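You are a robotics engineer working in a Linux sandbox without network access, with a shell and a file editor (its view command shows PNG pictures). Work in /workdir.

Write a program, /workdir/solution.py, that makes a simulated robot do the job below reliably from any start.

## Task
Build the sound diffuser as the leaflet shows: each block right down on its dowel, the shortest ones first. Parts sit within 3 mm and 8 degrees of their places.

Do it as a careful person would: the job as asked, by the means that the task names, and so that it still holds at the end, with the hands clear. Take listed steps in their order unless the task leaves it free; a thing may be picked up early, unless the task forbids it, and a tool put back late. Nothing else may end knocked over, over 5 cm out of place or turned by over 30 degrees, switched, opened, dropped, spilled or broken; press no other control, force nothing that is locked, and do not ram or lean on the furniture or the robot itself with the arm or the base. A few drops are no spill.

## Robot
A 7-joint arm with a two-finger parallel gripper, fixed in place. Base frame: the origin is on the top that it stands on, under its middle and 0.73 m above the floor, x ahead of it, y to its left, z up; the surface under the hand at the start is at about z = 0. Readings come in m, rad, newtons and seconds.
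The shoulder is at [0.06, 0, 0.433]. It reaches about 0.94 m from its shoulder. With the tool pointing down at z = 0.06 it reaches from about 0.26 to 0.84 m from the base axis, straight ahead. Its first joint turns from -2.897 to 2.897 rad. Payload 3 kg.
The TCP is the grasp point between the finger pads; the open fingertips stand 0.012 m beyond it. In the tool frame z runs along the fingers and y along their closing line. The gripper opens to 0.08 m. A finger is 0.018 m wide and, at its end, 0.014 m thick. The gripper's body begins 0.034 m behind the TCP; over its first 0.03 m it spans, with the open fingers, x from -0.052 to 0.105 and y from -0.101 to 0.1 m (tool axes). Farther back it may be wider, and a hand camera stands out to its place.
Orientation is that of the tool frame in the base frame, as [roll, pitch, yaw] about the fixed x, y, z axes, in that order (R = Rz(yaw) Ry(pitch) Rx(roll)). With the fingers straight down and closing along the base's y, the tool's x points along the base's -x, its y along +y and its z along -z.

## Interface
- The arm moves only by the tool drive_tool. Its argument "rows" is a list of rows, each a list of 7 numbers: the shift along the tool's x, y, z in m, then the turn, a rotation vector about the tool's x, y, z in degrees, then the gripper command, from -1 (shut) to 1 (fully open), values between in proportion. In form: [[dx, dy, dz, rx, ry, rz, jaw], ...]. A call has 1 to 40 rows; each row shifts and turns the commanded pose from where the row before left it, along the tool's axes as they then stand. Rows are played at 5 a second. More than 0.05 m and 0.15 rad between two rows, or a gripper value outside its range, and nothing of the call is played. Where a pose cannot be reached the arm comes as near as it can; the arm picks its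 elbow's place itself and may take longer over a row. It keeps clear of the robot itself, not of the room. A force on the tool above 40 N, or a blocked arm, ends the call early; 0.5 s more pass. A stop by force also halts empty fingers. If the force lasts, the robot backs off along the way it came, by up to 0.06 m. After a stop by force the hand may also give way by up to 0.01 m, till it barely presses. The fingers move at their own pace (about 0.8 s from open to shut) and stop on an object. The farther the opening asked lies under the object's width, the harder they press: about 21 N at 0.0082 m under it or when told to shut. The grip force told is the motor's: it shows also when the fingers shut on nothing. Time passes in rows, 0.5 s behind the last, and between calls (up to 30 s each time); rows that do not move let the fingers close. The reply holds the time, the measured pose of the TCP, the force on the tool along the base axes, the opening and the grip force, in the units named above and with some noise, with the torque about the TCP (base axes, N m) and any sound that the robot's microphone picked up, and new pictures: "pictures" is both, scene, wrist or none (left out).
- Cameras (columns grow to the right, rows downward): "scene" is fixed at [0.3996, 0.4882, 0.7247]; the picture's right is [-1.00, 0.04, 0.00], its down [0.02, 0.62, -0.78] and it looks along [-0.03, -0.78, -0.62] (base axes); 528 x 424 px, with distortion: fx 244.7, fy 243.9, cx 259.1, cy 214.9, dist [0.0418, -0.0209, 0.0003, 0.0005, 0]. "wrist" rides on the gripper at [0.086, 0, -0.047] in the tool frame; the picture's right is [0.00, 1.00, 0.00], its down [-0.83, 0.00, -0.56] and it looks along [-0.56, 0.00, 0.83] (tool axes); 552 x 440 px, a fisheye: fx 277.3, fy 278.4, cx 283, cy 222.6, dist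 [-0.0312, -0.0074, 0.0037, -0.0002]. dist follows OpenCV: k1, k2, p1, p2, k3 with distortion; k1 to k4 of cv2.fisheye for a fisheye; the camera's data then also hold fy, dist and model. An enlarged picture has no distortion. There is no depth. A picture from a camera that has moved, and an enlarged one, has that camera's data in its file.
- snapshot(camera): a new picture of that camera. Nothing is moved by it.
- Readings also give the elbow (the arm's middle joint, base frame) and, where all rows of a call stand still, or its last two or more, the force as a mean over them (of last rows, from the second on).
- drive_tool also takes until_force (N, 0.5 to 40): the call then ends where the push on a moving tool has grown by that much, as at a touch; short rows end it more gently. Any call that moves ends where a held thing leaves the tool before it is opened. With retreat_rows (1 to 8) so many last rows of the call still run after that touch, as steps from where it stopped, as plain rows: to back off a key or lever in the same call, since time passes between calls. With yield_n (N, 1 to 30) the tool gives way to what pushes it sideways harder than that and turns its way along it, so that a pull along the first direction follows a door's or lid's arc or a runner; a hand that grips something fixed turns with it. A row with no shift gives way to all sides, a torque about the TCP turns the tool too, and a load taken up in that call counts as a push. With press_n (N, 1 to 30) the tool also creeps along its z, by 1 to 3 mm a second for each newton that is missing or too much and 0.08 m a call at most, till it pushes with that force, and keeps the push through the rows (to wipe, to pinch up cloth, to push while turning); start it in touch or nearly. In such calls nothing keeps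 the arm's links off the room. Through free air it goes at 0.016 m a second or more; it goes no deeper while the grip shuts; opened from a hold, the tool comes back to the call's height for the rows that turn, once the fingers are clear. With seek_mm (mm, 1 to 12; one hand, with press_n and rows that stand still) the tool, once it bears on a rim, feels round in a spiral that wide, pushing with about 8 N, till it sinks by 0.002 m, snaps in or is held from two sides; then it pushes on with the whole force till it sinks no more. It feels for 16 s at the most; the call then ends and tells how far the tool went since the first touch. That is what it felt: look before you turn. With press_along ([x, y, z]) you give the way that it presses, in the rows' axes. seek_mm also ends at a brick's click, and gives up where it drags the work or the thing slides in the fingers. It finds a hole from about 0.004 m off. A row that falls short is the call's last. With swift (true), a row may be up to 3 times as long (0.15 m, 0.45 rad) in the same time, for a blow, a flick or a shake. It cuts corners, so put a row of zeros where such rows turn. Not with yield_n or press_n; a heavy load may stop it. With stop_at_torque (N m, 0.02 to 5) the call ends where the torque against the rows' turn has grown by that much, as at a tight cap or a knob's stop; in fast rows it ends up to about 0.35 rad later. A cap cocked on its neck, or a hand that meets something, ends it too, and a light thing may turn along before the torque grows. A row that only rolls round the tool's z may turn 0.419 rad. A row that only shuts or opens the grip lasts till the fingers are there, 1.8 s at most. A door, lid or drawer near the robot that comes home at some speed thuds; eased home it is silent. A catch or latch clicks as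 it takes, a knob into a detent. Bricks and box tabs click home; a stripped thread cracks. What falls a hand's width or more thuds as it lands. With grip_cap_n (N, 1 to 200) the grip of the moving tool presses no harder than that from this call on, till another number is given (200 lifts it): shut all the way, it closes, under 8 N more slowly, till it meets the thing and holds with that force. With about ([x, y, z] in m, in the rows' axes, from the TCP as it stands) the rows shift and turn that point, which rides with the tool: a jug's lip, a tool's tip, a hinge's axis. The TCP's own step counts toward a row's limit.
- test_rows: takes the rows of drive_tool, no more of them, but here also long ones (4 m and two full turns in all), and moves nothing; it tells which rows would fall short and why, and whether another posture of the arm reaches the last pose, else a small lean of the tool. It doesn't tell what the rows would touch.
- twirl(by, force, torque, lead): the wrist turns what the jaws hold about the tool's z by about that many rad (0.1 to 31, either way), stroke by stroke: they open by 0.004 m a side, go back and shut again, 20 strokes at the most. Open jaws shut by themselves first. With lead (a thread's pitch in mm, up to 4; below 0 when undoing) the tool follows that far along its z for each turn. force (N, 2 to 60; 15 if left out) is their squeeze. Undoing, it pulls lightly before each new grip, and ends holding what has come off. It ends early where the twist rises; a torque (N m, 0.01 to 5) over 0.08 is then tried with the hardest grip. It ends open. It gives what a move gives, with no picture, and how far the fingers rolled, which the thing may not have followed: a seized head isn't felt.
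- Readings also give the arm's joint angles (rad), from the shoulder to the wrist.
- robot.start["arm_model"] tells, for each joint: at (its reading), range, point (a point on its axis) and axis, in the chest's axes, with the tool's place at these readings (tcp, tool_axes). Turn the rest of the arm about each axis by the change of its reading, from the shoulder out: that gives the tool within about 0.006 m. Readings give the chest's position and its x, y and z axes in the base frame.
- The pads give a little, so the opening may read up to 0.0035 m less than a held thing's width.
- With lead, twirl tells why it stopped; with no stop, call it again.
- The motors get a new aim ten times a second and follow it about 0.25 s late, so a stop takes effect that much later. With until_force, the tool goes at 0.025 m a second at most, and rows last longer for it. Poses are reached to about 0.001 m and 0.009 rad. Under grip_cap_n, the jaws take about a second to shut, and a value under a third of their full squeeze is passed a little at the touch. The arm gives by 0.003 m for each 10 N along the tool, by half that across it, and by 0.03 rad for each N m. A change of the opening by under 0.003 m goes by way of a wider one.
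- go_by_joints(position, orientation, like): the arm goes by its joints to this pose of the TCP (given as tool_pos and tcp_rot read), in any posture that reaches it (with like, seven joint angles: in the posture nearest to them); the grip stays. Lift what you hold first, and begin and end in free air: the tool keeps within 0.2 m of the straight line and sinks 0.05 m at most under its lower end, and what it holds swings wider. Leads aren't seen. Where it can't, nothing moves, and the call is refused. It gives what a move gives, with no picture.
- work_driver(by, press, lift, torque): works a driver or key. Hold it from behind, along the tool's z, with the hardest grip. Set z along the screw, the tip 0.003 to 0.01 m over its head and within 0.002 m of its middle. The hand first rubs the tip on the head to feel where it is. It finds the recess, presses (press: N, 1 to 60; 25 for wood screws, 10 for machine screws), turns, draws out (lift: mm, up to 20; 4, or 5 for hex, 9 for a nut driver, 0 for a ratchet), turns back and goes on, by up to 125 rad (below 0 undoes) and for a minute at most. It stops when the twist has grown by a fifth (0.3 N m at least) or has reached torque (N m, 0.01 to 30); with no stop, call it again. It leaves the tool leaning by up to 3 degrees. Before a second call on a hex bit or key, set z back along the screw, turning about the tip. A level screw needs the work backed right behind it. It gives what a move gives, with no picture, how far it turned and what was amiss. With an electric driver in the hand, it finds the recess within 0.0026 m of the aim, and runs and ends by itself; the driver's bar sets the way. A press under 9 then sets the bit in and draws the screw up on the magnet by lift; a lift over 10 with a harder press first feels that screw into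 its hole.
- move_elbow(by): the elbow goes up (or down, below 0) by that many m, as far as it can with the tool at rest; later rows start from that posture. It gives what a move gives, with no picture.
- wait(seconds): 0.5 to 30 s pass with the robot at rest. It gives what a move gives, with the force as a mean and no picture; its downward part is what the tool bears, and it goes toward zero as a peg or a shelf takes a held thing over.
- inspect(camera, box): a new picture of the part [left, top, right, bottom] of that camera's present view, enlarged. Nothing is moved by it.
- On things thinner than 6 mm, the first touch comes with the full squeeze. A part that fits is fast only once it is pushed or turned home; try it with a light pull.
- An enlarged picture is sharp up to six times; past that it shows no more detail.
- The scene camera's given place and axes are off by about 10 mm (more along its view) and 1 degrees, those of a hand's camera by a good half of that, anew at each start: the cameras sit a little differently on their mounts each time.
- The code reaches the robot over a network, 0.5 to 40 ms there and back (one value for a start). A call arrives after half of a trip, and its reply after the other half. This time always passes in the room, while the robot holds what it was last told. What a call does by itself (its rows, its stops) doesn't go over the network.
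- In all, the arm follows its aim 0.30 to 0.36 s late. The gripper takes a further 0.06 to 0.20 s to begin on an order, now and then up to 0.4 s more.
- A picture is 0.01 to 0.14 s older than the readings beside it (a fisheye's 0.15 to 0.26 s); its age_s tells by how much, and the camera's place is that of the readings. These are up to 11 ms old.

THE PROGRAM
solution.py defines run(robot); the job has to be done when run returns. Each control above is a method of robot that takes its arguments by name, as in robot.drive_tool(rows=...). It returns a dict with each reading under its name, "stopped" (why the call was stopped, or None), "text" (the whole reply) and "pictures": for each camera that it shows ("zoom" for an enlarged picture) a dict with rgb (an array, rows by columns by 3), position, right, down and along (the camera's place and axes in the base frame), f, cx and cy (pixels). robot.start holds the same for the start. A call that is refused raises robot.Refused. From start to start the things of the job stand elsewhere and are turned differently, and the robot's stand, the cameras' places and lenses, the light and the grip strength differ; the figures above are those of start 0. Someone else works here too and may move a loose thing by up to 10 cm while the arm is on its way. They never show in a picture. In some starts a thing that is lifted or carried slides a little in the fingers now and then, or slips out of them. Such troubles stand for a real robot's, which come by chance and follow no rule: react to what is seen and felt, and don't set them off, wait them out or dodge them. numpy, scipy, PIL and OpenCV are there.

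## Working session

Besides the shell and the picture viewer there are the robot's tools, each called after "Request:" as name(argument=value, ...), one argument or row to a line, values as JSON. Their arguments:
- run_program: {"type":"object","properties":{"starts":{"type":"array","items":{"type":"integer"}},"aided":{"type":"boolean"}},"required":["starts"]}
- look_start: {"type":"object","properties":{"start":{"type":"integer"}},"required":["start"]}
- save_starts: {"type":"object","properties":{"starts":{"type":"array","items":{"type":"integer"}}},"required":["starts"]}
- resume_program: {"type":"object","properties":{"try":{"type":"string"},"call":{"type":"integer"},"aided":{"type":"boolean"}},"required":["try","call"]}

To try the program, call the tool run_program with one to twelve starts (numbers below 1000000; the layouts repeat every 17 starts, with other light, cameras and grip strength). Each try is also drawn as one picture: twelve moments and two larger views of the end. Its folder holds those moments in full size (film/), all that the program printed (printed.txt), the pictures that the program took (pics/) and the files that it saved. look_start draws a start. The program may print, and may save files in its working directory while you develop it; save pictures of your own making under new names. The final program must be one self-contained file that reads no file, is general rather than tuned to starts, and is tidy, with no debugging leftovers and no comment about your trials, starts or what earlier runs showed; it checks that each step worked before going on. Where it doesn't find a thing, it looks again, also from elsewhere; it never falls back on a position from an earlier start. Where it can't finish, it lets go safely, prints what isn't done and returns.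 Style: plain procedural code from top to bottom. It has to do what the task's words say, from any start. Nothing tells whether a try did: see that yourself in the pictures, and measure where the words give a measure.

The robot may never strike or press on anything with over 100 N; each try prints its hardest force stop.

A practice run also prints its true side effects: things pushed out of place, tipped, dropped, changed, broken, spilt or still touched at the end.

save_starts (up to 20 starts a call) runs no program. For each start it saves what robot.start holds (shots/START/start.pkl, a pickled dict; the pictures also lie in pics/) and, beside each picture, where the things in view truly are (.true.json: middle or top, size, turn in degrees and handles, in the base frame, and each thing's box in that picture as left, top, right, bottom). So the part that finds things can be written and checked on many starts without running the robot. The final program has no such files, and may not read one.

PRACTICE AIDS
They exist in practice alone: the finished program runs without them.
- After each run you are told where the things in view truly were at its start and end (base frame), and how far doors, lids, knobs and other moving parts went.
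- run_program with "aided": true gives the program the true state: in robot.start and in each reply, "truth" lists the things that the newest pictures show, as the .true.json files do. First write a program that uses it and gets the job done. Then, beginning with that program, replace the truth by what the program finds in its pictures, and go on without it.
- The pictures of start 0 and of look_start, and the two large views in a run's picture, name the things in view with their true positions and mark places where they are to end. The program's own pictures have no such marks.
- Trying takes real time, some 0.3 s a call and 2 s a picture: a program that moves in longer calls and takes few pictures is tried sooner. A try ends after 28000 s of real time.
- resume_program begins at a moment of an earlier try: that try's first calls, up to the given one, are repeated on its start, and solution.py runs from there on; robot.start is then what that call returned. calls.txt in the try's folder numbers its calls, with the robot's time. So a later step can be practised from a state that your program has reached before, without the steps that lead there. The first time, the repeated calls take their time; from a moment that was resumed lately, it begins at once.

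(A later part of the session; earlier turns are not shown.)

```bash
cd /workdir && sed -n '431,$p' src/p6.py; cat src/devtail.py
```

```text
def lay_plate():
    """Lays the held plate on the open desk, square with the jig."""
    site, level = building_site(S["plate"]), S["jig"][1]
    set_down([(site, level @ turn(Z * quarter * np.pi / 2)) for quarter in range(4)])


def calibrate_at_plate():
    """Looks at the plate from all four sides, which shows exactly how the camera sits and where the plate lies."""
    plate = S["plate"]
    views = []
    start = tool_pose()[1][:, 0] * [1, 1, 0]
    for quarter in range(4):
        side = unit(turn(Z * quarter * np.pi / 2) @ start)
        views += look_at(plate["p"], Z + 0.4 * side, 0.15 + 0.06 * (quarter % 2), side, 0.05)
    fit(views, [plate], [], (10, 4), FLAT[:2], False, match_dot)
    fit_plate(views, (10, 6, 4, 3, 2, 2), True)
    S["calibrated"] = True


def hover(goals):
    """Brings the held thing over one of some goal poses; returns that pose and a view from there."""
    held = S["held"]
    for _ in range(3):
        landings = plan_landing(held, held["in hand"], held["width"], goals)
        index = landings[travel([q for _, q, _ in landings])][0]
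        view, p, R = look(), held["p"], held["R"]
        if held["kind"] in HEIGHT:
            fit_held(view)
        if np.linalg.norm(held["p"] - p) < 0.004 and np.linalg.norm(turn_between(held["R"], R)) < 0.07:
            return index, view
    raise Trouble(f"the {held['kind']} part keeps shifting in the fingers")


def set_down(goals):
    """Stands the held thing on the desk in one of some poses, lets go and draws back."""
    held = S["held"]
    goal = goals[hover(goals)[0]]
    p, R = tool_for(held["in hand"], *goal)
    if not (glide(p + Z * 0.01, R, 0.003, 3) or glide(p - Z * 0.008, R, 0.0008, 2)) and tool_pose()[0][2] > p[2]:
        check_arrival(p)
    let_go(0.014)
    held["p"], held["R"] = np.r_[held["p"][:2], goal[0][2]], goal[1]
    lift(0.05)


def pick(plan):
    """Comes to a block, looks once more, grips it and takes it out into the open."""
    block, way = plan["block"], unit(plan["back"])
    set_jaw(plan["opening"])
    travel([plan["q"]])
    view, axis = look(), block["R"][:, 2]
    refresh(view, block)
    find_hole([view], block)
    if block["R"][:, 2] @ axis < 0:
        raise Trouble("the block's hole is at its other end")
    p, R = tool_for(plan["in hand"], block["p"], block["R"])
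    if stroke_clearance(hand_boxes(plan["opening"]), p[None], R[None], obstacles(), way)[0] < 0.0005:
        raise Trouble("the fingers have no room at the block")
    slide(p + way * 0.028, R)
    slide(p, R, 0.003, 3)
    take_hold(block, plan["width"], plan["width"] - 0.028 if plan["rough"] else 0.005)
    glide(p + plan["back"], R)


def seat_poses(cell):
    plate = S["plate"]
    p = plate["p"] + plate["R"] @ (cell_place(cell) + Z * HEIGHT[S["pattern"][cell]] / 2)
    return [(p, plate["R"] @ turn(Z * quarter * np.pi / 2)) for quarter in range(4)]


def first_contact(cell):
    """How high over its seat a block meets its neighbours or its dowel."""
    return max([DOWEL_HEIGHT] + [HEIGHT[kind] for other, kind in S["built"].items()
                                 if np.abs(np.subtract(other, cell)).max() == 1])


# Where to aim, about the dowel, at one try after another.
SEARCH = np.array([(0, 0), (0, 0), (1, 0), (-1, 0), (0, 1), (0, -1)]) * 0.0015


def lower_into_place(p, R, entry):
    """Lowers the hand to a pose in short moves, each correcting the last; says whether it got there.

    A block that lands on the end of its dowel is pressed lightly, and then made to feel round for the hole."""
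    stages = np.linspace(entry, DOWEL_HEIGHT, 1 + int(np.ceil((entry - DOWEL_HEIGHT) / 0.013))) + 0.002
    for height, pace in [(entry + 0.007, 0.005), *((stage, 0.002) for stage in stages), (-0.005, 0.001)]:
        if glide(p + Z * height, R, pace, 8):
            break
        if height > 0:
            check_arrival(p + Z * height)
    for search in ({}, {"seek_mm": 3}):
        if not 0.003 < tool_pose()[0][2] - p[2] < DOWEL_HEIGHT + 0.003:
            break
        act("drive_tool", rows=[[0, 0, 0, 0, 0, 0, S["jaw"]]] * 8, press_n=10, press_along=(-Z @ R).tolist(), **search)
        if tool_pose()[0][2] - p[2] > 0.003:
            glide(np.r_[tool_pose()[0][:2], p[2] - 0.005], R, 0.001, 6)
    return tool_pose()[0][2] - p[2] <= 0.003


def seat(cell):
    """Sets the held block on its dowel, lets go, and looks whether it sits there."""
    block, entry = S["held"], first_contact(cell)
    quarter, view = hover(seat_poses(cell))
    for shift in SEARCH:
        fit_plate([view])
        p, R = tool_for(block["in hand"], *seat_poses(cell)[quarter])
        if lower_into_place(p + S["plate"]["R"][:, :2] @ shift, R, entry):
            break
        lift(max(p[2] + entry + 0.012 - tool_pose()[0][2], 0.005))
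        view = look()
        fit_held(view)
    else:
        raise Trouble(f"the {block['kind']} block would not go on to its dowel")
    let_go(0.005)
    lift(0.045)
    block["p"], block["R"] = seat_poses(cell)[0]
    views = [look()]
    fit_plate(views)
    block["p"], block["R"] = seat_poses(cell)[0]
    if refit(views, block) or verdict(views, block) is not False:
        adopt_if_seated(block)
    if cell not in S["built"]:
        forget(block)
        raise Trouble(f"the {block['kind']} block does not sit on its dowel")
    settle_built()


def next_cell():
    todo = [cell for cell in S["pattern"] if cell not in S["built"]]
    return min(todo, key=lambda cell: HEIGHT[S["pattern"][cell]], default=None)


def is_in_the_way(block):
    """Whether a loose block lies on the plate or close beside it."""
    reach = PLATE_SIDE / 2 + 0.015
    column = placed(box([-reach, -reach, -0.02], [reach, reach, 0.3])[None], S["plate"]["p"], S["plate"]["R"])
    return gaps(column, solid(block))[0] < 0


def put_aside():
    """Sets the held block down on the open desk, upright if it can be done, so that the work can be looked over."""
    held = S["held"]
    for poses in (standing_poses, lying_poses, unchanged_poses):
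        for spot in parking_spots(held):
            goals = poses(held, spot)
            if goals and plan_landing(held, held["in hand"], held["width"], goals):
                set_down(goals)
                S["doubt"] = S["plate"]["p"] if S["doubt"] is None else S["doubt"]
                return
    raise Trouble("the block cannot be set down")


def move_aside(blocks, rough=False):
    """Takes one of some blocks to the open desk, where it is easier to grip; says whether that could be done."""
    blocks = [block for block in blocks if rough or plan_picks(block, [(block["p"] + Z, block["R"])])]
    spots = [parking_spots(block) for block in blocks]
    for poses in [unchanged_poses] if rough else [standing_poses, lying_poses]:
        for rank in range(3):
            plan = best_pick([(block, poses(block, places[rank])) for block, places in zip(blocks, spots)
                              if rank < len(places) and (poses is not lying_poses or block["R"][2, 2] < 0.9)], rough)
            if plan:
                pick(plan)
                set_down(plan["goals"])
                S["doubt"] = plan["block"]["p"] if rough else None
                return True
    return False


def drag(block, shift, q, p, R):
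    """Presses the shut fingertips lightly on a block and shifts it along; it then has to be found anew."""
    set_jaw(0)
    travel([q])
    refresh(look(), block)
    slide(p - R[:, 2] * 0.015, R)
    S.update(doubt=block["p"] + shift, things=apart_from(block))
    if glide(p + R[:, 2] * 0.008, R, 0.001, 3):
        rows = [[*(shift @ R / 25).tolist(), 0, 0, 0, S["jaw"]]] * 25
        act("drive_tool", rows=rows, press_n=4, press_along=(-Z @ R).tolist())
    glide(tool_pose()[0] - R[:, 2] * 0.02 + Z * 0.005, R, 0.005)
    back_off()


def drag_clear(blocks):
    """Pulls one of some blocks towards the open; says whether there was a way to."""
    for block in blocks:
        shift = drag_shift(block)
        plan = None if shift is None or block["R"][2, 2] > 0.9 and block["kind"] != "cream" else plan_drag(block, shift)
        if plan:
            drag(block, shift, *plan)
            return True
    return False


def build_step(cell):
    """Takes a block to its dowel; failing that, to the open desk for a better grip; or else clears a neighbour."""
    kind = S["pattern"][cell]
    blocks = [block for block in loose_blocks() if is_in_the_way(block)]
    blocks = blocks or [block for block in loose_blocks() if block["kind"] == kind]
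    if not blocks:
        S["doubt"] = S["plate"]["p"]
        raise Trouble(f"a {kind} block is missing")
    for block in blocks:
        examine(block)
    plan = best_pick([(block, seat_poses(cell)) for block in blocks
                      if block["kind"] == kind and "hole unseen" not in block])
    nearby = [other for other in loose_blocks() if not any(other is block for block in blocks)
              and any(np.linalg.norm(other["p"] - block["p"]) < 0.11 for block in blocks)]
    if plan:
        pick(plan)
        seat(cell)
    elif not (move_aside(blocks) or move_aside(nearby) or move_aside(blocks, rough=True)):
        raise Trouble("no block can be gripped")


def is_complete():
    """Looks the finished work over from three sides."""
    views = views_round(S["plate"]["p"])
    fit_plate(views)
    check_built(views)
    return next_cell() is None


def back_off():
    """Draws the hand straight up from whatever it was doing, as far as there is room."""
    p, R = tool_pose()
    if S["surveyed"]:
        parts = placed(load_boxes(), p, R)
        lowest = (parts[:, 0, 2] - (np.abs(parts[:, 1:4, 2]) * parts[:, 4]).sum(1)).min()
        heights = np.arange(0, 0.16 - lowest, 0.005)
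        spaces = clearance(load_boxes(), p + np.outer(heights, Z), np.tile(R, (len(heights), 1, 1)), room(), 0.003)
        free = np.minimum.accumulate(spaces >= spaces[:1] - 0.001)
        if free.sum() > 1:
            glide(p + Z * heights[free][-1], R, 0.005, 10)


def next_step():
    """Does whatever is due next; returns True once the diffuser is complete."""
    if not S["surveyed"]:
        first_survey()
    elif S["held"] is S["plate"]:
        lay_plate()
    elif S["held"]:
        put_aside()
    elif S["doubt"] is not None:
        look_over()
    elif plate_needs_moving():
        lift_plate()
    elif not S["calibrated"]:
        calibrate_at_plate()
    elif next_cell():
        build_step(next_cell())
    else:
        return is_complete()
    return False


def give_up():
    """Lowers whatever is held on to the nearest free part of the desk, draws the hand clear and says what is left."""
    try:
        back_off()
        if S["held"]:
            spots, (p, R) = desk_spots(), tool_pose()
            free = (from_desk_edge(spots) > 0.06) & (elbow_room(spots, 0.015, S["held"]) > 0.07)
            spot = spots[(np.linalg.norm(spots - p, axis=1) - free).argmin()]
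            glide(spot + Z * p[2], R, 0.005, 5)
            if from_desk_edge(tool_pose()[0]) > 0 and glide(tool_pose()[0] * [1, 1, 0], R, 0.003, 3):
                let_go(0.014)
                back_off()
    except Trouble as trouble:
        print(f"Setback: {trouble}.")
    left = [kind for cell, kind in S["pattern"].items() if cell not in S["built"]]
    counts = ", ".join(f"{left.count(kind)} {kind}" for kind in HEIGHT if kind in left)
    print(f"Not done: {counts or 'the'} blocks are not known to sit on their dowels.")


def build():
    """Takes one step after another, recovering from setbacks while there is progress; says whether the job is done."""
    troubled, most_built, steps_left = False, 0, PATIENCE
    while steps_left > 0:
        steps_left -= 1
        try:
            if troubled:
                troubled = False
                back_off()
            if next_step():
                travel([ring_posture(bearing(tool_pose()[0]))])
                return True
        except (Trouble, ValueError) as trouble:
            print(f"Setback: {trouble}.")
            S["setbacks"] += 1
            troubled = True
        if len(S["built"]) > most_built:
            most_built, steps_left, S["setbacks"] = len(S["built"]), PATIENCE, 0
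    return False


def run(robot):
    S.clear()
    S.update(robot=robot, reading=robot.start, jaw=1.0, held=None, things=[], pattern={}, built={}, mount=np.zeros(6),
             random=np.random.default_rng(0), refused=np.zeros((0, 7)), doubt=None, surveyed=False, calibrated=False,
             setbacks=0)
    learn_arm(robot.start)
    learn_camera(robot.start)
    if build():
        print("Done: every block sits on its dowel.")
    else:
        give_up()


# ---- development logging
import pickle as _pk, time as _tm, copy as _cp, traceback as _tb
np.set_printoptions(precision=2,suppress=True,linewidth=220)
_L=[]; _last={}
import json as _js, builtins as _bi
_cfg=_js.load(open('/workdir/cfg.json')); _out=open('dev.txt','w')
def print(*a): _bi.print(*a,file=_out,flush=True)
class _Stop(Exception): pass
def _yaw(R): return np.degrees(np.arctan2(R[1,0],R[0,0]))
def _err(t):
    name='plate' if t['kind']=='plate' else t['kind']
    c=[x for x in _last.get('truth') or [] if name in x['name']]
    if not c: return ''
    x=min(c,key=lambda x:np.linalg.norm(np.array(x['centre'])-t['p']))
    d=(t['p']-np.array(x['centre']))*1000
    return 'err %s yaw %.1f tilt %s/%.1f'%(np.round(d,1),(_yaw(t['R'])-x.get('yaw',0)+45)%90-45,x.get('tilt'),np.degrees(np.arccos(min(1,abs(t['R'][2,2])))))
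class _Robot:
    def __init__(s,r): s.r=r; s.start=r.start; s.Refused=r.Refused; s.n=0; s.pic=0
    def __getattr__(s,name):
        def f(**k):
            s.n+=1
            if S['reading']['t']>_cfg['cap'] or S['setbacks']>_cfg['setbacks']: raise _Stop()
            try: o=getattr(s.r,name)(**k)
            except s.r.Refused as e: print('#%d REFUSED'%s.n,name,e,np.array(S['reading']['joint angles']),np.array(k.get('like',[]))); raise
            if name=='snapshot':
                _last['truth']=o.get('truth'); s.pic+=1
                if len(_L)<190: _L.append(dict(n=s.n,pic={k:(cv2.imencode('.png',v)[1] if k=='rgb' else v) for k,v in o['pictures']['wrist'].items()},reading={k:v for k,v in S['reading'].items() if k!='pictures'},truth=o.get('truth'),S=_cp.deepcopy({k:v for k,v in S.items() if k not in('robot','reading')})))
            elif name=='test_rows': pass
            else:
                if name=='drive_tool' and not o['stopped'] and ('short' in o['text'] or 'reach' in o['text']): print('  #%d TEXT'%s.n,o['text'][:400])
                ex=[(k,o[k]) for k in o if k not in ('stopped','text','t','tool_pos','tcp_rot','force','mean force','ft_torque','gripper_width','finger_force','joint angles','elbow',"joints allow a turn about the tool's z of",'chest position','chest axes','pictures','truth','stops so far','taken')]
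                if o['stopped'] or ex: print('  #%d %s z=%.4f w=%.4f F=%s: %s %s'%(s.n,name,o['tool_pos'][2],o['gripper_width'],o['force'],(o['stopped'] or '').replace('the force on the tool changed by as much as was asked; the commanded pose now lies on the row\'s line, as far along as the tool got','touch')[:150],[e for e in ex if not e[0].startswith('stopped')] or ''))
                if 'press_n' in k: print('  #%d %s z=%.4f'%(s.n,'SEEK' if 'seek_mm' in k else 'PRESS',o['tool_pos'][2]),o['force'],'t=%.1f'%(o['t']-S['reading']['t']),'moved',(np.array(o['tool_pos'])-S['reading']['tool_pos'])*1000)
                if name=='go_by_joints':
                    dq=np.abs(np.array(o['joint angles'])-k['like']).max()
                    if dq>0.4 and abs(k['like'][1])>0.1: print('  #%d posture off by %.2f'%(s.n,dq),np.array(k['like']),np.array(o['joint angles']))
            return o
        return f
def _wrap(name,before=None,after=None):
    g=globals()[name]
    def f(*a,**k):
        if before: before(*a,**k)
        r=g(*a,**k)
        if after: after(r,*a,**k)
        return r
    globals()[name]=f
def _t(): return '#%d t=%.0f'%(S['robot'].n,S['reading']['t'])
def _pick(pl):
    p,R=tool_for(pl['in hand'],pl['block']['p'],pl['block']['R'])
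    print(_t(),'PICK','ROUGH'*pl['rough'],pl['block']['kind'],np.round(pl['block']['p'],3).tolist(),'head %.0f lean %.0f w %.0f/%.0f rise %.2f cost %.1f'%(np.degrees(np.arctan2(R[0,1],-R[1,1])),np.degrees(np.arcsin(R[2,0])),pl['width']*1e3,pl['opening']*1e3,np.linalg.norm(pl['back']),pl['cost']),np.round(pl['q'],1))
_wrap('pick',_pick,lambda r,pl:print('  in hand',pl['block']['in hand'][0]*1000,'w %.4f'%S['reading']['gripper_width']))
_wrap('forget',lambda b:print('  forget',b['kind'],b['p'].round(3).tolist()))
_wrap('find_hole',None,lambda r,v,b:(b['R'][2,2]<0.99 or 'hole unseen' in b) and print('  hole','unseen'*('hole unseen' in b),b['R'][:,2]))
_wrap('take_stock',lambda v,p:_last.update(old=[id(t) for t in S['things']]),lambda r,v,p:print(_t(),'STOCK',len(S['things'])-2,[(t['kind'],t['p'].round(3).tolist(),'up %.2f agrees %.2f'%(t['R'][2,2],t['agrees']),_err(t)) for t in S['things'] if id(t) not in _last['old']]))
_wrap('take_hold',lambda t,*w:print('  before grip',_err(t),'agrees %.2f'%t.get('agrees',0)))
_wrap('fit_held',None,lambda r,*a:print('  held',S['held']['in hand'][0]*1000,_err(S['held'])))
_wrap('fit_plate',None,lambda r,*a:print('  plate',S['plate']['p'][:2]*1000,'%.2f agrees %.2f of %d'%(_yaw(S['plate']['R']),S['plate']['agrees'],S['plate']['seen']),_err(S['plate'])))
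_wrap('seat',lambda c:print(_t(),'SEAT',c))
_wrap('set_down',lambda *a:print(_t(),'SET DOWN',np.round(a[0][0][0],3).tolist()))
_wrap('let_go',lambda *a:print('  let go',_t(),'bottom %.1f'%(1000*(S['held']['p'][2]-HEIGHT.get(S['held']['kind'],2*PLATE_THICK)/2))))
_wrap('first_survey',None,lambda r:print(_t(),'SURVEY',len(S['things'])-2,'blocks; mount',S['mount'][:3]*1000,np.degrees(S['mount'][3:]),'min agrees %.2f'%min(t['agrees'] for t in S['things'])))
_wrap('calibrate_at_plate',None,lambda r:print(_t(),'mount',S['mount'][:3]*1000,np.degrees(S['mount'][3:])))
_wrap('route',None,lambda r,*a,**k:(r is None or len(r)>7) and print('  route',r and len(r)))
_lower=lower_into_place
def _off(r,*a,**k):
    if _last.get('aim'):
        p,R=tool_pose(); d=(p-_last['aim'][0])*1000
        _last['offs'].append('%.0f:%.1f/%.1f'%(d[2],np.linalg.norm(d[:2]),np.degrees(np.linalg.norm(turn_between(R,_last['aim'][1])))))
_wrap('glide',None,_off)
def lower_into_place(p,R,entry):
    e=_rnd.normal(0,1,3)*[1,1,0]; e=unit(e)*_cfg['aim']
    _last['aim']=(p+e,R); _last['offs']=[]
    try: r=_lower(p+e,R,entry)
    finally: _last['aim']=None
    print('  offs',' '.join(_last['offs']))
    print('  lowered',r,'above %.1f entry %.0f'%(1000*(tool_pose()[0][2]-p[2]),entry*1000),'off',(tool_pose()[0]-p)[:2]*1000); return r
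_run=run
def run(robot):
    global _rnd; _rnd=np.random.default_rng(int(abs(sum(robot.start['joint angles']))*1e4)+_cfg.get('seed',0))
    try:
        if _cfg.get('resume'): exec(open('/workdir/'+_cfg['resume']).read(),globals(),{'robot':_Robot(robot)})
        else: _run(_Robot(robot))
    except _Stop: print('CAPPED')
    except Exception: print(_tb.format_exc()[-900:])
    finally: _pk.dump(_L,open('log.pkl','wb')); print('END',_t()); _bi.print('END',_t(),'built',len(S['built']),'cpu %.0f'%_tm.process_time())
```

```bash
cd /workdir && cat src/p4.py; cat cfg.json; ls runs | tail -15; ls *.py | head -100
```

```text
# ---------------------------------------------------------------- the arm's kinematics and its clearance

def learn_arm(start):
    model, chest = start["arm_model"], np.array(start["chest position"])
    S["arm"] = {"at": np.array(model["at"]), "range": np.array(model["range"]),
                "points": np.array(model["point"]) + chest, "axes": unit(np.array(model["axis"])),
                "p": np.array(model["tcp"]) + chest, "R": Rotation.from_matrix(model["tool_axes"]).as_matrix().T}
    S["pivot"] = S["arm"]["points"][0] * [1, 1, 0]


def forward(q):
    """For rows of joint angles: the tool's place and axes, and each joint's point and axis."""
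    arm = S["arm"]
    R, shift, points, axes = np.tile(np.eye(3), (len(q), 1, 1)), np.zeros((len(q), 3)), [], []
    for point, axis, angle in zip(arm["points"], arm["axes"], (q - arm["at"]).T[..., None, None]):
        points.append(R @ point + shift)
        axes.append(R @ axis)
        cross = np.cross(np.eye(3), axis)
        R = R @ (np.eye(3) + np.sin(angle) * cross + (1 - np.cos(angle)) * (cross @ cross))
        shift = points[-1] - R @ point
    return R @ arm["p"] + shift, R @ arm["R"], np.stack(points, 1), np.stack(axes, 1)


def inverse(p, R, seeds, rounds=40):
    """Joint angles near the seeds for rows of tool poses, kept off the joints' ends, and which rows were reached."""
    low, high = S["arm"]["range"].T + [[0.03], [-0.03]]
    q, reached = np.clip(seeds, low, high), np.zeros(len(seeds), bool)
    for _ in range(rounds):
        rest = np.flatnonzero(~reached)
        if len(rest) == 0:
            break
        place, axes, points, spins = forward(q[rest])
        miss = np.hstack([p[rest] - place, 0.3 * turn_between(axes, R[rest])])
        reached[rest] = np.linalg.norm(miss, axis=1) < 2e-4
        slopes = np.concatenate([np.cross(spins, place[:, None] - points), 0.3 * spins], 2)
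        for _ in range(2):
            damped = slopes.swapaxes(1, 2) @ slopes + 2e-4 * np.eye(6)
            step = (slopes @ np.linalg.solve(damped, miss[..., None]))[..., 0]
            slopes[((q[rest] <= low) & (step < 0)) | ((q[rest] >= high) & (step > 0))] = 0
        q[rest] = np.clip(q[rest] + step / np.maximum(np.abs(step).max(1, keepdims=True) / 0.4, 1), low, high)
    return q, reached


def bearing(p):
    return np.arctan2(p[..., 1], p[..., 0] - S["pivot"][0])


def distance_out(p):
    return np.linalg.norm((p - S["pivot"])[..., :2], axis=-1)


def plain_posture(p, R):
    """Rough joint angles for rows of tool poses, with the elbow up and the whole arm in one upright plane."""
    q = np.tile([0, -0.1, 0, 2.7, 0, 0.6, 0], (len(p), 1))
    q[:, 0] = bearing(p)
    middle = S["arm"]["range"][6].mean()
    q[:, 6] = (q[:, 0] - np.arctan2(-R[:, 0, 1], R[:, 1, 1]) - middle + np.pi) % (2 * np.pi) - np.pi + middle
    return q


def gaps(first, second):
    """For pairs of boxes, the widest gap along any axis that could part them; below zero where they overlap."""
    a, b = first[:, 4], second[:, 4]
    apart = np.einsum("nij,nj->ni", first[:, 1:4], second[:, 0] - first[:, 0])
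    cosine = first[:, 1:4] @ second[:, 1:4].swapaxes(1, 2)
    size = np.abs(cosine)
    by_first = np.abs(apart) - a - np.einsum("nij,nj->ni", size, b)
    by_second = np.abs(np.einsum("nij,ni->nj", cosine, apart)) - b - np.einsum("nij,ni->nj", size, a)
    i, k = [1, 2, 0], [2, 0, 1]
    by_edges = (np.abs(apart[:, k, None] * cosine[:, i] - apart[:, i, None] * cosine[:, k])
                - a[:, i, None] * size[:, k] - a[:, k, None] * size[:, i]
                - b[:, None, i] * size[:, :, k] - b[:, None, k] * size[:, :, i])
    by_edges /= np.sqrt(np.maximum(1 - size ** 2, 1e-3))
    return np.maximum(np.maximum(by_first, by_second).max(1), np.where(size < 0.9995, by_edges, -1).max((1, 2)))


def point_gaps(points, boxes):
    """Distance from each point to each box."""
    local = points @ boxes[:, 1:4].reshape(-1, 3).T - np.einsum("bij,bj->bi", boxes[:, 1:4], boxes[:, 0]).ravel()
    beyond = np.maximum(np.abs(local) - boxes[:, 4].ravel(), 0).reshape(*points.shape[:-1], len(boxes), 3)
    return np.sqrt(np.einsum("...i,...i", beyond, beyond))


def clearance(parts, p, R, world, enough=0.03):
    """For rows of poses of a body made of boxes, its least gap to the boxes of the world."""
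    moving = placed(parts, p, R)
    pose, part, other = np.nonzero(
        point_gaps(moving[:, :, 0], world) < (np.linalg.norm(parts[:, 4], axis=1) + enough)[:, None])
    least = np.full(len(p), enough)
    np.minimum.at(least, pose, gaps(moving[pose, part], world[other]))
    return least


def arm_clearance(q, world):
    """For rows of joint angles, the least gap of the elbow, forearm and wrist, taken as balls."""
    _, _, points, axes = forward(q)
    elbow, wrist, flange, side = points[:, 3], points[:, 4], points[:, 6], axes[:, 5]
    balls = [elbow + (wrist - elbow) * share for share in (0, 0.3, 0.55, 0.8, 1)] + [flange]
    balls += [wrist + (elbow - wrist) * share + side * 0.075 * sign for share in (0, 0.2) for sign in (1, -1)]
    spaces = point_gaps(np.stack(balls, 1), world) - 0.06
    own = (world[:, None, 0] == STAND[1:, 0]).all(-1).any(-1)
    return np.minimum(spaces[:, :, ~own].min((1, 2)), spaces[:, 3:6, own].min((1, 2), initial=1))


def room():
    """The robot's stand, the desk, the jig, and walls for whatever stands behind the desk and at its ends."""
    inner, outer = PLATE_SIDE / 2 + 0.001, PLATE_SIDE / 2 + 0.012
    stops = [box(np.multiply(signs, low), np.multiply(signs, [outer, outer, STOP_TOP]))
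             for signs in ([1, 1, 1], [1, -1, 1], [-1, 1, 1], [-1, -1, 1])
             for low in ([inner, 0.05, 0], [0.05, inner, 0])]
    (left, _), (right, back) = S["desk"]
    walls = [box([-2, back, 0], [2, 2, 2]), box([-2, -2, 0], [left, 2, 2]), box([right, -2, 0], [2, 2, 2])]
    level = [box([-2, -2, -0.2], [2, 2, 0]), box(BOARD * [-0.5, -0.5, 0], BOARD * [0.5, 0.5, 1])]
    return np.concatenate([STAND, [POLE], placed([*level, *stops, *walls], *S["jig"])])


def from_desk_edge(spots):
    p, R = S["jig"]
    local = (spots[..., :2] - p[:2]) @ R[:2, :2]
    return np.minimum(local - S["desk"][0], S["desk"][1] - local).min(-1)


def bulk(thing):
    """A thing as an obstacle: the plate with its dowels, the leaflet with the prop behind it."""
    parts = body_boxes(thing["kind"])
    if thing["kind"] == "plate":
        reach = np.array([DOWEL_WIDTH / 2, DOWEL_WIDTH / 2, 0])
        parts = [*parts, *(box(cell_place(cell) - reach, cell_place(cell) + reach + Z * DOWEL_HEIGHT)
                           for cell in S["pattern"] if cell not in S["built"])]
    if thing["kind"] == "leaflet":
        parts = grown(parts, [0, 0, 0.06])
        parts[:, 0, 2] -= 0.06
    return placed(parts, thing["p"], thing["R"])


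def obstacles(*skip):
    """Everything to keep clear of, which includes the ground round a place where things are in doubt."""
    parts = [room(), *(bulk(thing) for thing in S["things"] if not any(thing is other for other in skip))]
    if S["doubt"] is not None:
        parts.append(placed(box([-0.19, -0.19, 0], [0.19, 0.19, 0.125])[None], S["doubt"] * [1, 1, 0], S["jig"][1]))
    return np.concatenate(parts)


def load_boxes():
    """The hand and what it holds, in the tool frame."""
    parts = hand_boxes(S["reading"]["gripper_width"])
    held = S["held"]
    return np.concatenate([parts, placed(body_boxes(held["kind"]), *held["in hand"])]) if held else parts


# ---------------------------------------------------------------- routes through free air

JOINT_REACH = np.array([0.35, 0.35, 0.25, 0.35, 0.15, 0.2, 0.1])


def leaning(bearings, leans, spins):
    """Tool axes that point down and lean back towards the robot; with no spin, the camera is on the robot's side."""
    angles = np.stack(np.broadcast_arrays(bearings, np.pi + leans, spins), -1)
    return Rotation.from_euler("ZYZ", angles).as_matrix()


def around(bearings, radii, heights):
    return S["pivot"] + np.stack(np.broadcast_arrays(radii * np.cos(bearings), radii * np.sin(bearings), heights), -1)


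def posture_clearance(q, world):
    """Least gap of arm, hand and load; none where the plate would be carried aslant."""
    p, R, _, _ = forward(q)
    least = np.minimum(clearance(load_boxes(), p, R, world), arm_clearance(q, world))
    if S["held"] and S["held"]["kind"] == "plate":
        least[(R @ S["held"]["in hand"][1])[:, 2, 2] < np.cos(0.12)] = -1
    return least


def from_refused(q):
    """How far each of some postures is from each that the robot has refused, whichever way the arm faces."""
    return np.abs(q[:, None, 1:] - S["refused"][:, 1:]).max(-1)


def stepping_stones(ends, count, world, margin):
    """Random free postures, spread evenly over the ground between two given ones: plain, or part way to either end."""
    random = S["random"].uniform
    p, R, _, _ = forward(ends)
    which = np.arange(count) % 2
    turns = random(bearing(p).min() - 0.25, bearing(p).max() + 0.25, count)
    places = around(turns, random(0.19, distance_out(p).max() + 0.06, count),
                    p[:, 2].min() + random(0, 1, count) ** 1.5 * (max(p[:, 2].max(), 0.28) + 0.05 - p[:, 2].min()))
    spins = random(ends[:, 6].min() - 0.8, ends[:, 6].max() + 0.8, count)
    axes = leaning(turns, random(0, 0.55, count), spins)
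    level = random(0, 1, count) < (1 if S["held"] and S["held"]["kind"] == "plate" else 0.3)
    axes[level] = (turn(np.outer(turns - bearing(p)[which] - spins + ends[which, 6], Z)) @ R[which])[level]
    near = np.arange(count) % 9 == 0
    places[near] = (p[which] + random([-0.05, -0.05, 0], [0.05, 0.05, 0.12], (count, 3)))[near]
    axes[near] = (turn(random(-1, 1, (count, 3)) * [0.15, 0.15, 0.6]) @ R[which])[near]
    free = clearance(load_boxes(), places, axes, world, margin) >= margin
    seeds = plain_posture(places, axes)
    seeds[near] += ((ends[which] - seeds) * random(0.3, 1, (count, 1)))[near]
    q, reached = inverse(places[free], axes[free], seeds[free], 15)
    good = reached & (np.abs(q - seeds[free])[:, [2, 4]].sum(1) < 0.8)
    q, sectors = q[good], np.where(near, which - 99, turns // 0.15)[free][good]
    q = np.concatenate([ends, *(q[sectors == sector][:count // 150] for sector in np.unique(sectors))])
    return q[(posture_clearance(q, world) > margin) | (np.arange(len(q)) < 2)]


def peril(q):
    """For rows of postures, how bad a place it is to lose a load: high up, by the desk's edge or by the stand."""
    if not S["held"]:
        return np.zeros(len(q))
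    p = forward(q)[0]
    from_stand = point_gaps(np.insert(p[:, :2], 2, STAND[0, 0, 2], 1), STAND[:1])[:, 0]
    return 6 * (p[:, 2] - 0.1).clip(0) + 20 * (0.18 - from_desk_edge(p)).clip(0) + 20 * (0.18 - from_stand).clip(0)


def route(start, goal, margin=0.012):
    """Postures that lead from one to the other in straight joint moves, clear of everything and safe for a load."""
    world = obstacles(S["held"])
    nodes = np.array([start, goal])
    room_at = posture_clearance(nodes, world)
    berth = np.minimum(0.9 * from_refused(nodes).min(0), 0.2)

    def is_free(a, b, wanted=margin):
        count = 3 + int(np.abs(nodes[a] - nodes[b]) @ JOINT_REACH / 0.012)
        need = min(wanted, room_at[a] - 0.002, room_at[b] - 0.002)
        line = np.linspace(nodes[a], nodes[b], count)
        sag = forward(line)[0][:, 2]
        if sag.min() < min(sag[0], sag[-1]) - 0.04 or (from_refused(line) < berth).any():
            return False
        return all(posture_clearance(part, world).min() >= need for part in (line[1::3], line))

    def effort(a, b):
        return np.linalg.norm((nodes[a] - nodes[b]) * JOINT_REACH) * (1 + peril(np.linspace(*nodes[[a, b]], 9)).mean())

    if is_free(0, 1) and not (S["held"] and np.abs(start - goal) @ JOINT_REACH > 0.4):
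        return [goal]
    for count in (4500 if S["held"] else 2000, 6000, 12000):
        nodes = stepping_stones(nodes[:2], count, world, margin)
        room_at = posture_clearance(nodes, world)
        length = cdist(nodes * JOINT_REACH, nodes * JOINT_REACH)
        toll = 1 + 0.004 / room_at.clip(0.005) + peril(nodes)
        cost = (length + 3 * length ** 2 + 0.02) * (toll + toll[:, None])
        near = length <= np.sort(length)[:, min(40, len(nodes) - 1), None]
        near[:2] = length[:2] <= np.sort(length[:2])[:, min(120, len(nodes) - 1), None]
        cost[~(near | near.T)] = 0
        tried = set()
        for _ in range(250):
            before = dijkstra(csr_matrix(cost), indices=1, return_predecessors=True)[1]
            path = [0]
            while before[path[-1]] >= 0:
                path.append(before[path[-1]])
            if len(path) == 1:
                break
            for a, b in zip(path, path[1:]):
                if (a, b) not in tried and not is_free(a, b):
                    cost[a, b] = cost[b, a] = 0
                tried.add((a, b))
            if all(cost[a, b] for a, b in zip(path, path[1:])):
                kept = [0]
                for here, after in zip(path[1:], path[2:]):
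                    saving = effort(kept[-1], here) + effort(here, after) - effort(kept[-1], after)
                    if saving < 0 or not is_free(kept[-1], after, 1.5 * margin):
                        kept.append(here)
                return [*nodes[kept[1:]], goal]
    return None
{"cap":3500,"setbacks":20,"aim":0.0}
024_start106
025_start106
026_start106
027_start112
027_start113
027_start114
027_start115
027_start116
027_start117
027_start118
027_start119
027_start120
027_start121
027_start122
027_start123
dev.py
ds.py
e.py
ed1.py
good_023.py
head.py
head2.py
head3.py
kin.py
lay.py
lib.py
mont.py
res1.py
res2.py
setcol.py
solution.py
t1.py
t10.py
t11.py
t12.py
t13.py
t14.py
t15.py
t16.py
t17.py
t18.py
t19.py
t2.py
t20.py
t21.py
t22.py
t23.py
t24.py
t25.py
t26.py
t27.py
t28.py
t29.py
t3.py
t30.py
t31.py
t32.py
t33.py
t34.py
t35.py
t36.py
t37.py
t38.py
t39.py
t4.py
t40.py
t41.py
t42.py
t43.py
t44.py
t45.py
t46.py
t47.py
t48.py
t49.py
t5.py
t50.py
t51.py
t52.py
t53.py
t54.py
t55.py
t56.py
t57.py
t58.py
t6.py
t7.py
t8.py
t9.py
tsurvey.py
verify.py
```

```bash
cd /workdir && cat src/p2.py
```

```text
# ---------------------------------------------------------------- the hand camera

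def tool_pose(reading=None):
    reading = reading or S["reading"]
    return np.array(reading["tool_pos"]), Rotation.from_euler("xyz", reading["tcp_rot"]).as_matrix()


def learn_camera(start):
    """Where the camera is said to sit in the tool frame."""
    picture, (p, R) = start["pictures"]["wrist"], tool_pose(start)
    axes = Rotation.from_matrix([picture["right"], picture["down"], picture["along"]]).as_matrix()
    S["camera"] = (np.array(picture["position"]) - p) @ R, axes @ R


def make_view(picture, reading):
    rgb, (p, R) = np.asarray(picture["rgb"], np.float32), tool_pose(reading)
    return {"rgb": rgb, "light": (rgb / 255) ** 2.2, "smooth": cv2.GaussianBlur(rgb, (0, 0), 0.7),
            "place": p + R @ S["camera"][0], "axes": S["camera"][1] @ R.T, "dist": picture["dist"],
            "focal": np.array([picture["f"], picture["fy"]]), "middle": np.array([picture["cx"], picture["cy"]]),
            "hand": placed(hand_boxes(reading["gripper_width"])[:5], p, R)}


def camera_pose(view):
    """The camera's place and axes, corrected for how it really sits on its mount."""
    return view["place"] + S["mount"][:3] @ view["axes"], turn(-S["mount"][3:]) @ view["axes"]


def project(view, points):
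    eye, axes = camera_pose(view)
    local = (points - eye) @ axes.T
    radius = np.hypot(local[..., 0], local[..., 1]) + 1e-12
    angle = np.arctan2(radius, local[..., 2])
    bent = angle * np.polyval([*view["dist"][::-1], 1], np.minimum(angle, 1.5) ** 2)
    return local[..., :2] * (bent / radius)[..., None] * view["focal"] + view["middle"]


def in_picture(view, pixels):
    size = np.array(view["rgb"].shape[1::-1])
    return ((pixels > 6) & (pixels < size - 7)).all(-1) & (np.linalg.norm(pixels / size - 0.5, axis=-1) < 0.56)


def sample(image, pixels):
    """Values of an image between its pixels; pixels has two leading axes."""
    return cv2.remap(image, pixels.astype(np.float32), None, cv2.INTER_LINEAR, borderMode=cv2.BORDER_REPLICATE)


def shades(view, things, skip=None):
    """Everything that can hide a point in this view."""
    others = [grown(solid(thing), 0.0012) for thing in things if thing is not skip]
    hand = grown(view["hand"], -0.001 if skip and "in hand" in skip else 0.003)
    return np.concatenate([hand, grown(STAND[:2], 0.004), *others])


# ---------------------------------------------------------------- fitting things to their edges

def outline(thing, eye):
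    """A thing's edge points in base axes, about its origin; for the plate also the sides of its free dowels."""
    edges = edge_points(thing["kind"], S.get("dot")) @ thing["R"].T
    if thing["kind"] != "plate":
        return edges
    up, sides = thing["R"][:, 2], []
    for cell in np.ndindex(4, 4):
        if cell != S["dot"] and cell not in S["built"]:
            foot = thing["R"] @ cell_place(cell)
            aside = unit(np.cross(up, eye - thing["p"] - foot)) * DOWEL_WIDTH / 2
            sides += [[foot + sign * aside + up * height, up, up, up] for sign in (1, -1) for height in (0.004, 0.008)]
    return np.concatenate([edges, np.reshape(sides, (-1, 4, 3))])


@lru_cache
def edge_points(kind, dot):
    """Points on a thing's edges: place, direction, and the normals of the two faces that meet there."""
    middle, half = body_boxes(kind)[0, [0, 4]]
    rows = []
    if kind == "leaflet":
        middle, half = np.zeros(3), np.array([MAP_SIDE, MAP_SIDE, 0]) / 2
    if kind in HEIGHT:
        half = half - BEVEL
    for along in range(3):
        first, second = np.eye(3)[[(along + 1) % 3, (along + 2) % 3]]
        count = int(half[along] / 0.003)
        for a, b in ((1, 1), (1, -1), (-1, 1), (-1, -1)):
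            for step in (np.arange(count) - (count - 1) / 2) * 0.0055:
                point = middle + half * (a * first + b * second) + step * np.eye(3)[along]
                rows.append([point, np.eye(3)[along], a * first, b * second])
    if kind == "plate":
        for angle in np.linspace(0, 2 * np.pi, 32, endpoint=False):
            out = turn(Z * angle)
            rows.append([cell_place(dot) + DOT_RADIUS * out[:, 0], out[:, 1], Z, Z])
    return np.array(rows)


def match_edges(view, thing, things, reach):
    """For each edge point in sight: its place, the pixels it moves per metre, its miss in pixels, a weight.

    With a long reach only a block's silhouette counts, where its colour ends."""
    eye, _ = camera_pose(view)
    edges = outline(thing, eye)
    points = edges[:, 0] + thing["p"]
    facing = np.einsum("nij,nj->ni", edges[:, 2:], unit(eye - points))
    pixels = project(view, points)
    by_colour = reach >= 8 and thing["kind"] in HEIGHT
    keep = (facing.max(1) > 0.12) & in_picture(view, pixels) & (facing.min(1) < (0.05 if by_colour else 2))
    if keep.sum() >= 4:
        keep[keep] = ~crosses(eye, points[keep], shades(view, things, thing))
    if keep.sum() < 4:
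        return np.zeros((0, 8))
    points, pixels, edges, facing = points[keep], pixels[keep], edges[keep], facing[keep]
    slopes = (project(view, points[:, None] + np.eye(3) * 1e-5) - pixels[:, None]) / 1e-5
    along = unit(np.einsum("ni,nij->nj", edges[:, 1], slopes))
    across = along[:, ::-1] * [1, -1]
    across *= np.sign(((pixels - project(view, thing["p"])) * across).sum(1, keepdims=True))
    pace = 1.0 if by_colour else 0.5
    steps = np.arange(-reach - 3 * pace, reach + 3.1 * pace, pace)
    line = pixels[:, None] + steps[:, None] * across[:, None]
    image = colour_shares(view)[thing["kind"]] if by_colour else view["light"]
    profile = sum(sample(image, line + side * along[:, None]) for side in (-1.5, -0.5, 0.5, 1.5)) / 4
    if by_colour:
        change, level = (profile[:, :-3] - profile[:, 3:]).clip(0), 2.0
    else:
        change = np.linalg.norm(profile[:, 3:] - profile[:, :-3], axis=-1)
        level = 0.012 + (profile[:, 3:] + profile[:, :-3]).mean(-1)[:, 1:-1]
    steps = (steps[3:] + steps[:-3])[1:-1] / 2
    before, here, after = change[:, :-2], change[:, 1:-1], change[:, 2:]
    merit = here / level * (here >= before) * (here > after) * np.exp(-0.7 * (steps / reach) ** 2)
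    best = np.arange(len(points)), merit.argmax(1)
    bend = np.minimum(before[best] + after[best] - 2 * here[best], -1e-6)
    miss = steps[best[1]] + pace * np.clip(0.5 * (before[best] - after[best]) / bend, -0.5, 0.5)
    weight = np.clip(merit[best] / 0.25, 0, 1) ** 2 * (0.3 + 0.7 * (np.abs(facing).min(1) > 0.12))
    return np.column_stack([points, np.einsum("nij,nj->ni", slopes, across), miss, weight])


def built_on(plate):
    """The built blocks, where they would be with the plate in a given pose."""
    return [{"kind": kind, "p": plate["p"] + plate["R"] @ (cell_place(cell) + Z * HEIGHT[kind] / 2), "R": plate["R"]}
            for cell, kind in S["built"].items()]


def match_work(view, plate, things, reach):
    """Like match_edges, for the plate and the blocks built on it as one body."""
    parts = [plate, *built_on(plate)]
    things = [thing for thing in things if thing["kind"] != "plate" and "cell" not in thing] + parts
    return np.concatenate([match_edges(view, part, things, reach) for part in parts])


def match_dot(view, plate, things, reach):
    """Like match_edges, for the middle of the plate's white dot, which is found from far off."""
    middle = plate["p"] + plate["R"] @ cell_place(S["dot"])
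    steps = np.arange(-45, 46) * 0.001
    points = middle + np.dstack([*np.meshgrid(steps, steps), np.zeros((91, 91))])
    pixels = project(view, points)
    rim = points[30:61:5, 30:61:5]
    if not in_picture(view, pixels[45, 45]) or crosses(camera_pose(view)[0], rim, shades(view, things, plate)).any():
        return np.zeros((0, 8))
    disc = np.hypot(*np.meshgrid(steps[25:66], steps[25:66])) < DOT_RADIUS
    likeness = cv2.matchTemplate(sample(view["rgb"], pixels).min(-1), np.float32(disc), cv2.TM_CCOEFF_NORMED)
    _, best, _, (column, row) = cv2.minMaxLoc(likeness)
    here = project(view, middle)
    slopes = (project(view, middle + np.eye(3) * 1e-5) - here).T / 1e-5
    return np.column_stack([[middle] * 2, slopes, pixels[row + 20, column + 20] - here, [3.0 * (best > 0.75)] * 2])


# The ways in which a thing may be shifted and turned by a fit, each scaled by how far it is likely to be off.
FREE = np.diag([0.01, 0.01, 0.01, 0.3, 0.3, 0.3])
FLAT = FREE[[0, 1, 5]]


def fit(views, movers, things, reaches=(4, 3, 2, 2), ways=FLAT, calibrate=False, match=match_edges):
    """Shifts the movers, and with calibrate also the camera on its mount, till edges and pictures agree."""
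    starts = 6 + len(ways) * np.arange(len(movers) + 1)
    spread = np.array([0.005] * 3 + [0.01] * 3)
    for reach in reaches:
        slopes, misses, weights, owners = [], [], [], []
        for view in views:
            eye, axes = camera_pose(view)
            for index, thing in enumerate(movers):
                found = match(view, thing, things, reach)
                points, slope = found[:, :3], found[:, 3:6]
                rows = np.zeros((len(found), starts[-1]))
                twist = np.hstack([slope, np.cross(points - thing["p"], slope)])
                rows[:, starts[index]:starts[index + 1]] = twist @ ways.T
                if calibrate:
                    rows[:, :6] = -np.hstack([slope @ axes.T, np.cross(points - eye, slope) @ axes.T]) * spread
                slopes.append(rows)
                misses.append(found[:, 6])
                weights.append(found[:, 7])
                owners.append(np.full(len(found), index))
        slopes, misses, weights, owners = (np.concatenate(part) for part in (slopes, misses, weights, owners))
        change, pull = np.zeros(starts[-1]), np.zeros(starts[-1])
        pull[:6] = -S["mount"] / spread * calibrate
        for scale in np.geomspace(reach, max(reach / 5, 0.4), 6):
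            trust = weights / (1 + ((misses - slopes @ change) / scale) ** 2) ** 2
            normal = slopes.T @ (slopes * trust[:, None]) + np.eye(starts[-1])
            change = np.linalg.solve(normal, slopes.T @ (trust * misses) + pull)
        S["mount"] = S["mount"] + change[:6] * spread
        for index, thing in enumerate(movers):
            twist = change[starts[index]:starts[index + 1]] @ ways
            thing["p"], thing["R"] = thing["p"] + twist[:3], turn(twist[3:]) @ thing["R"]
            mine = owners == index
            close = np.abs(misses - slopes @ change)[mine] < 0.8
            thing["seen"] = int(mine.sum())
            thing["agrees"] = float((close * np.sqrt(weights[mine])).sum() / max(mine.sum(), 1))
```

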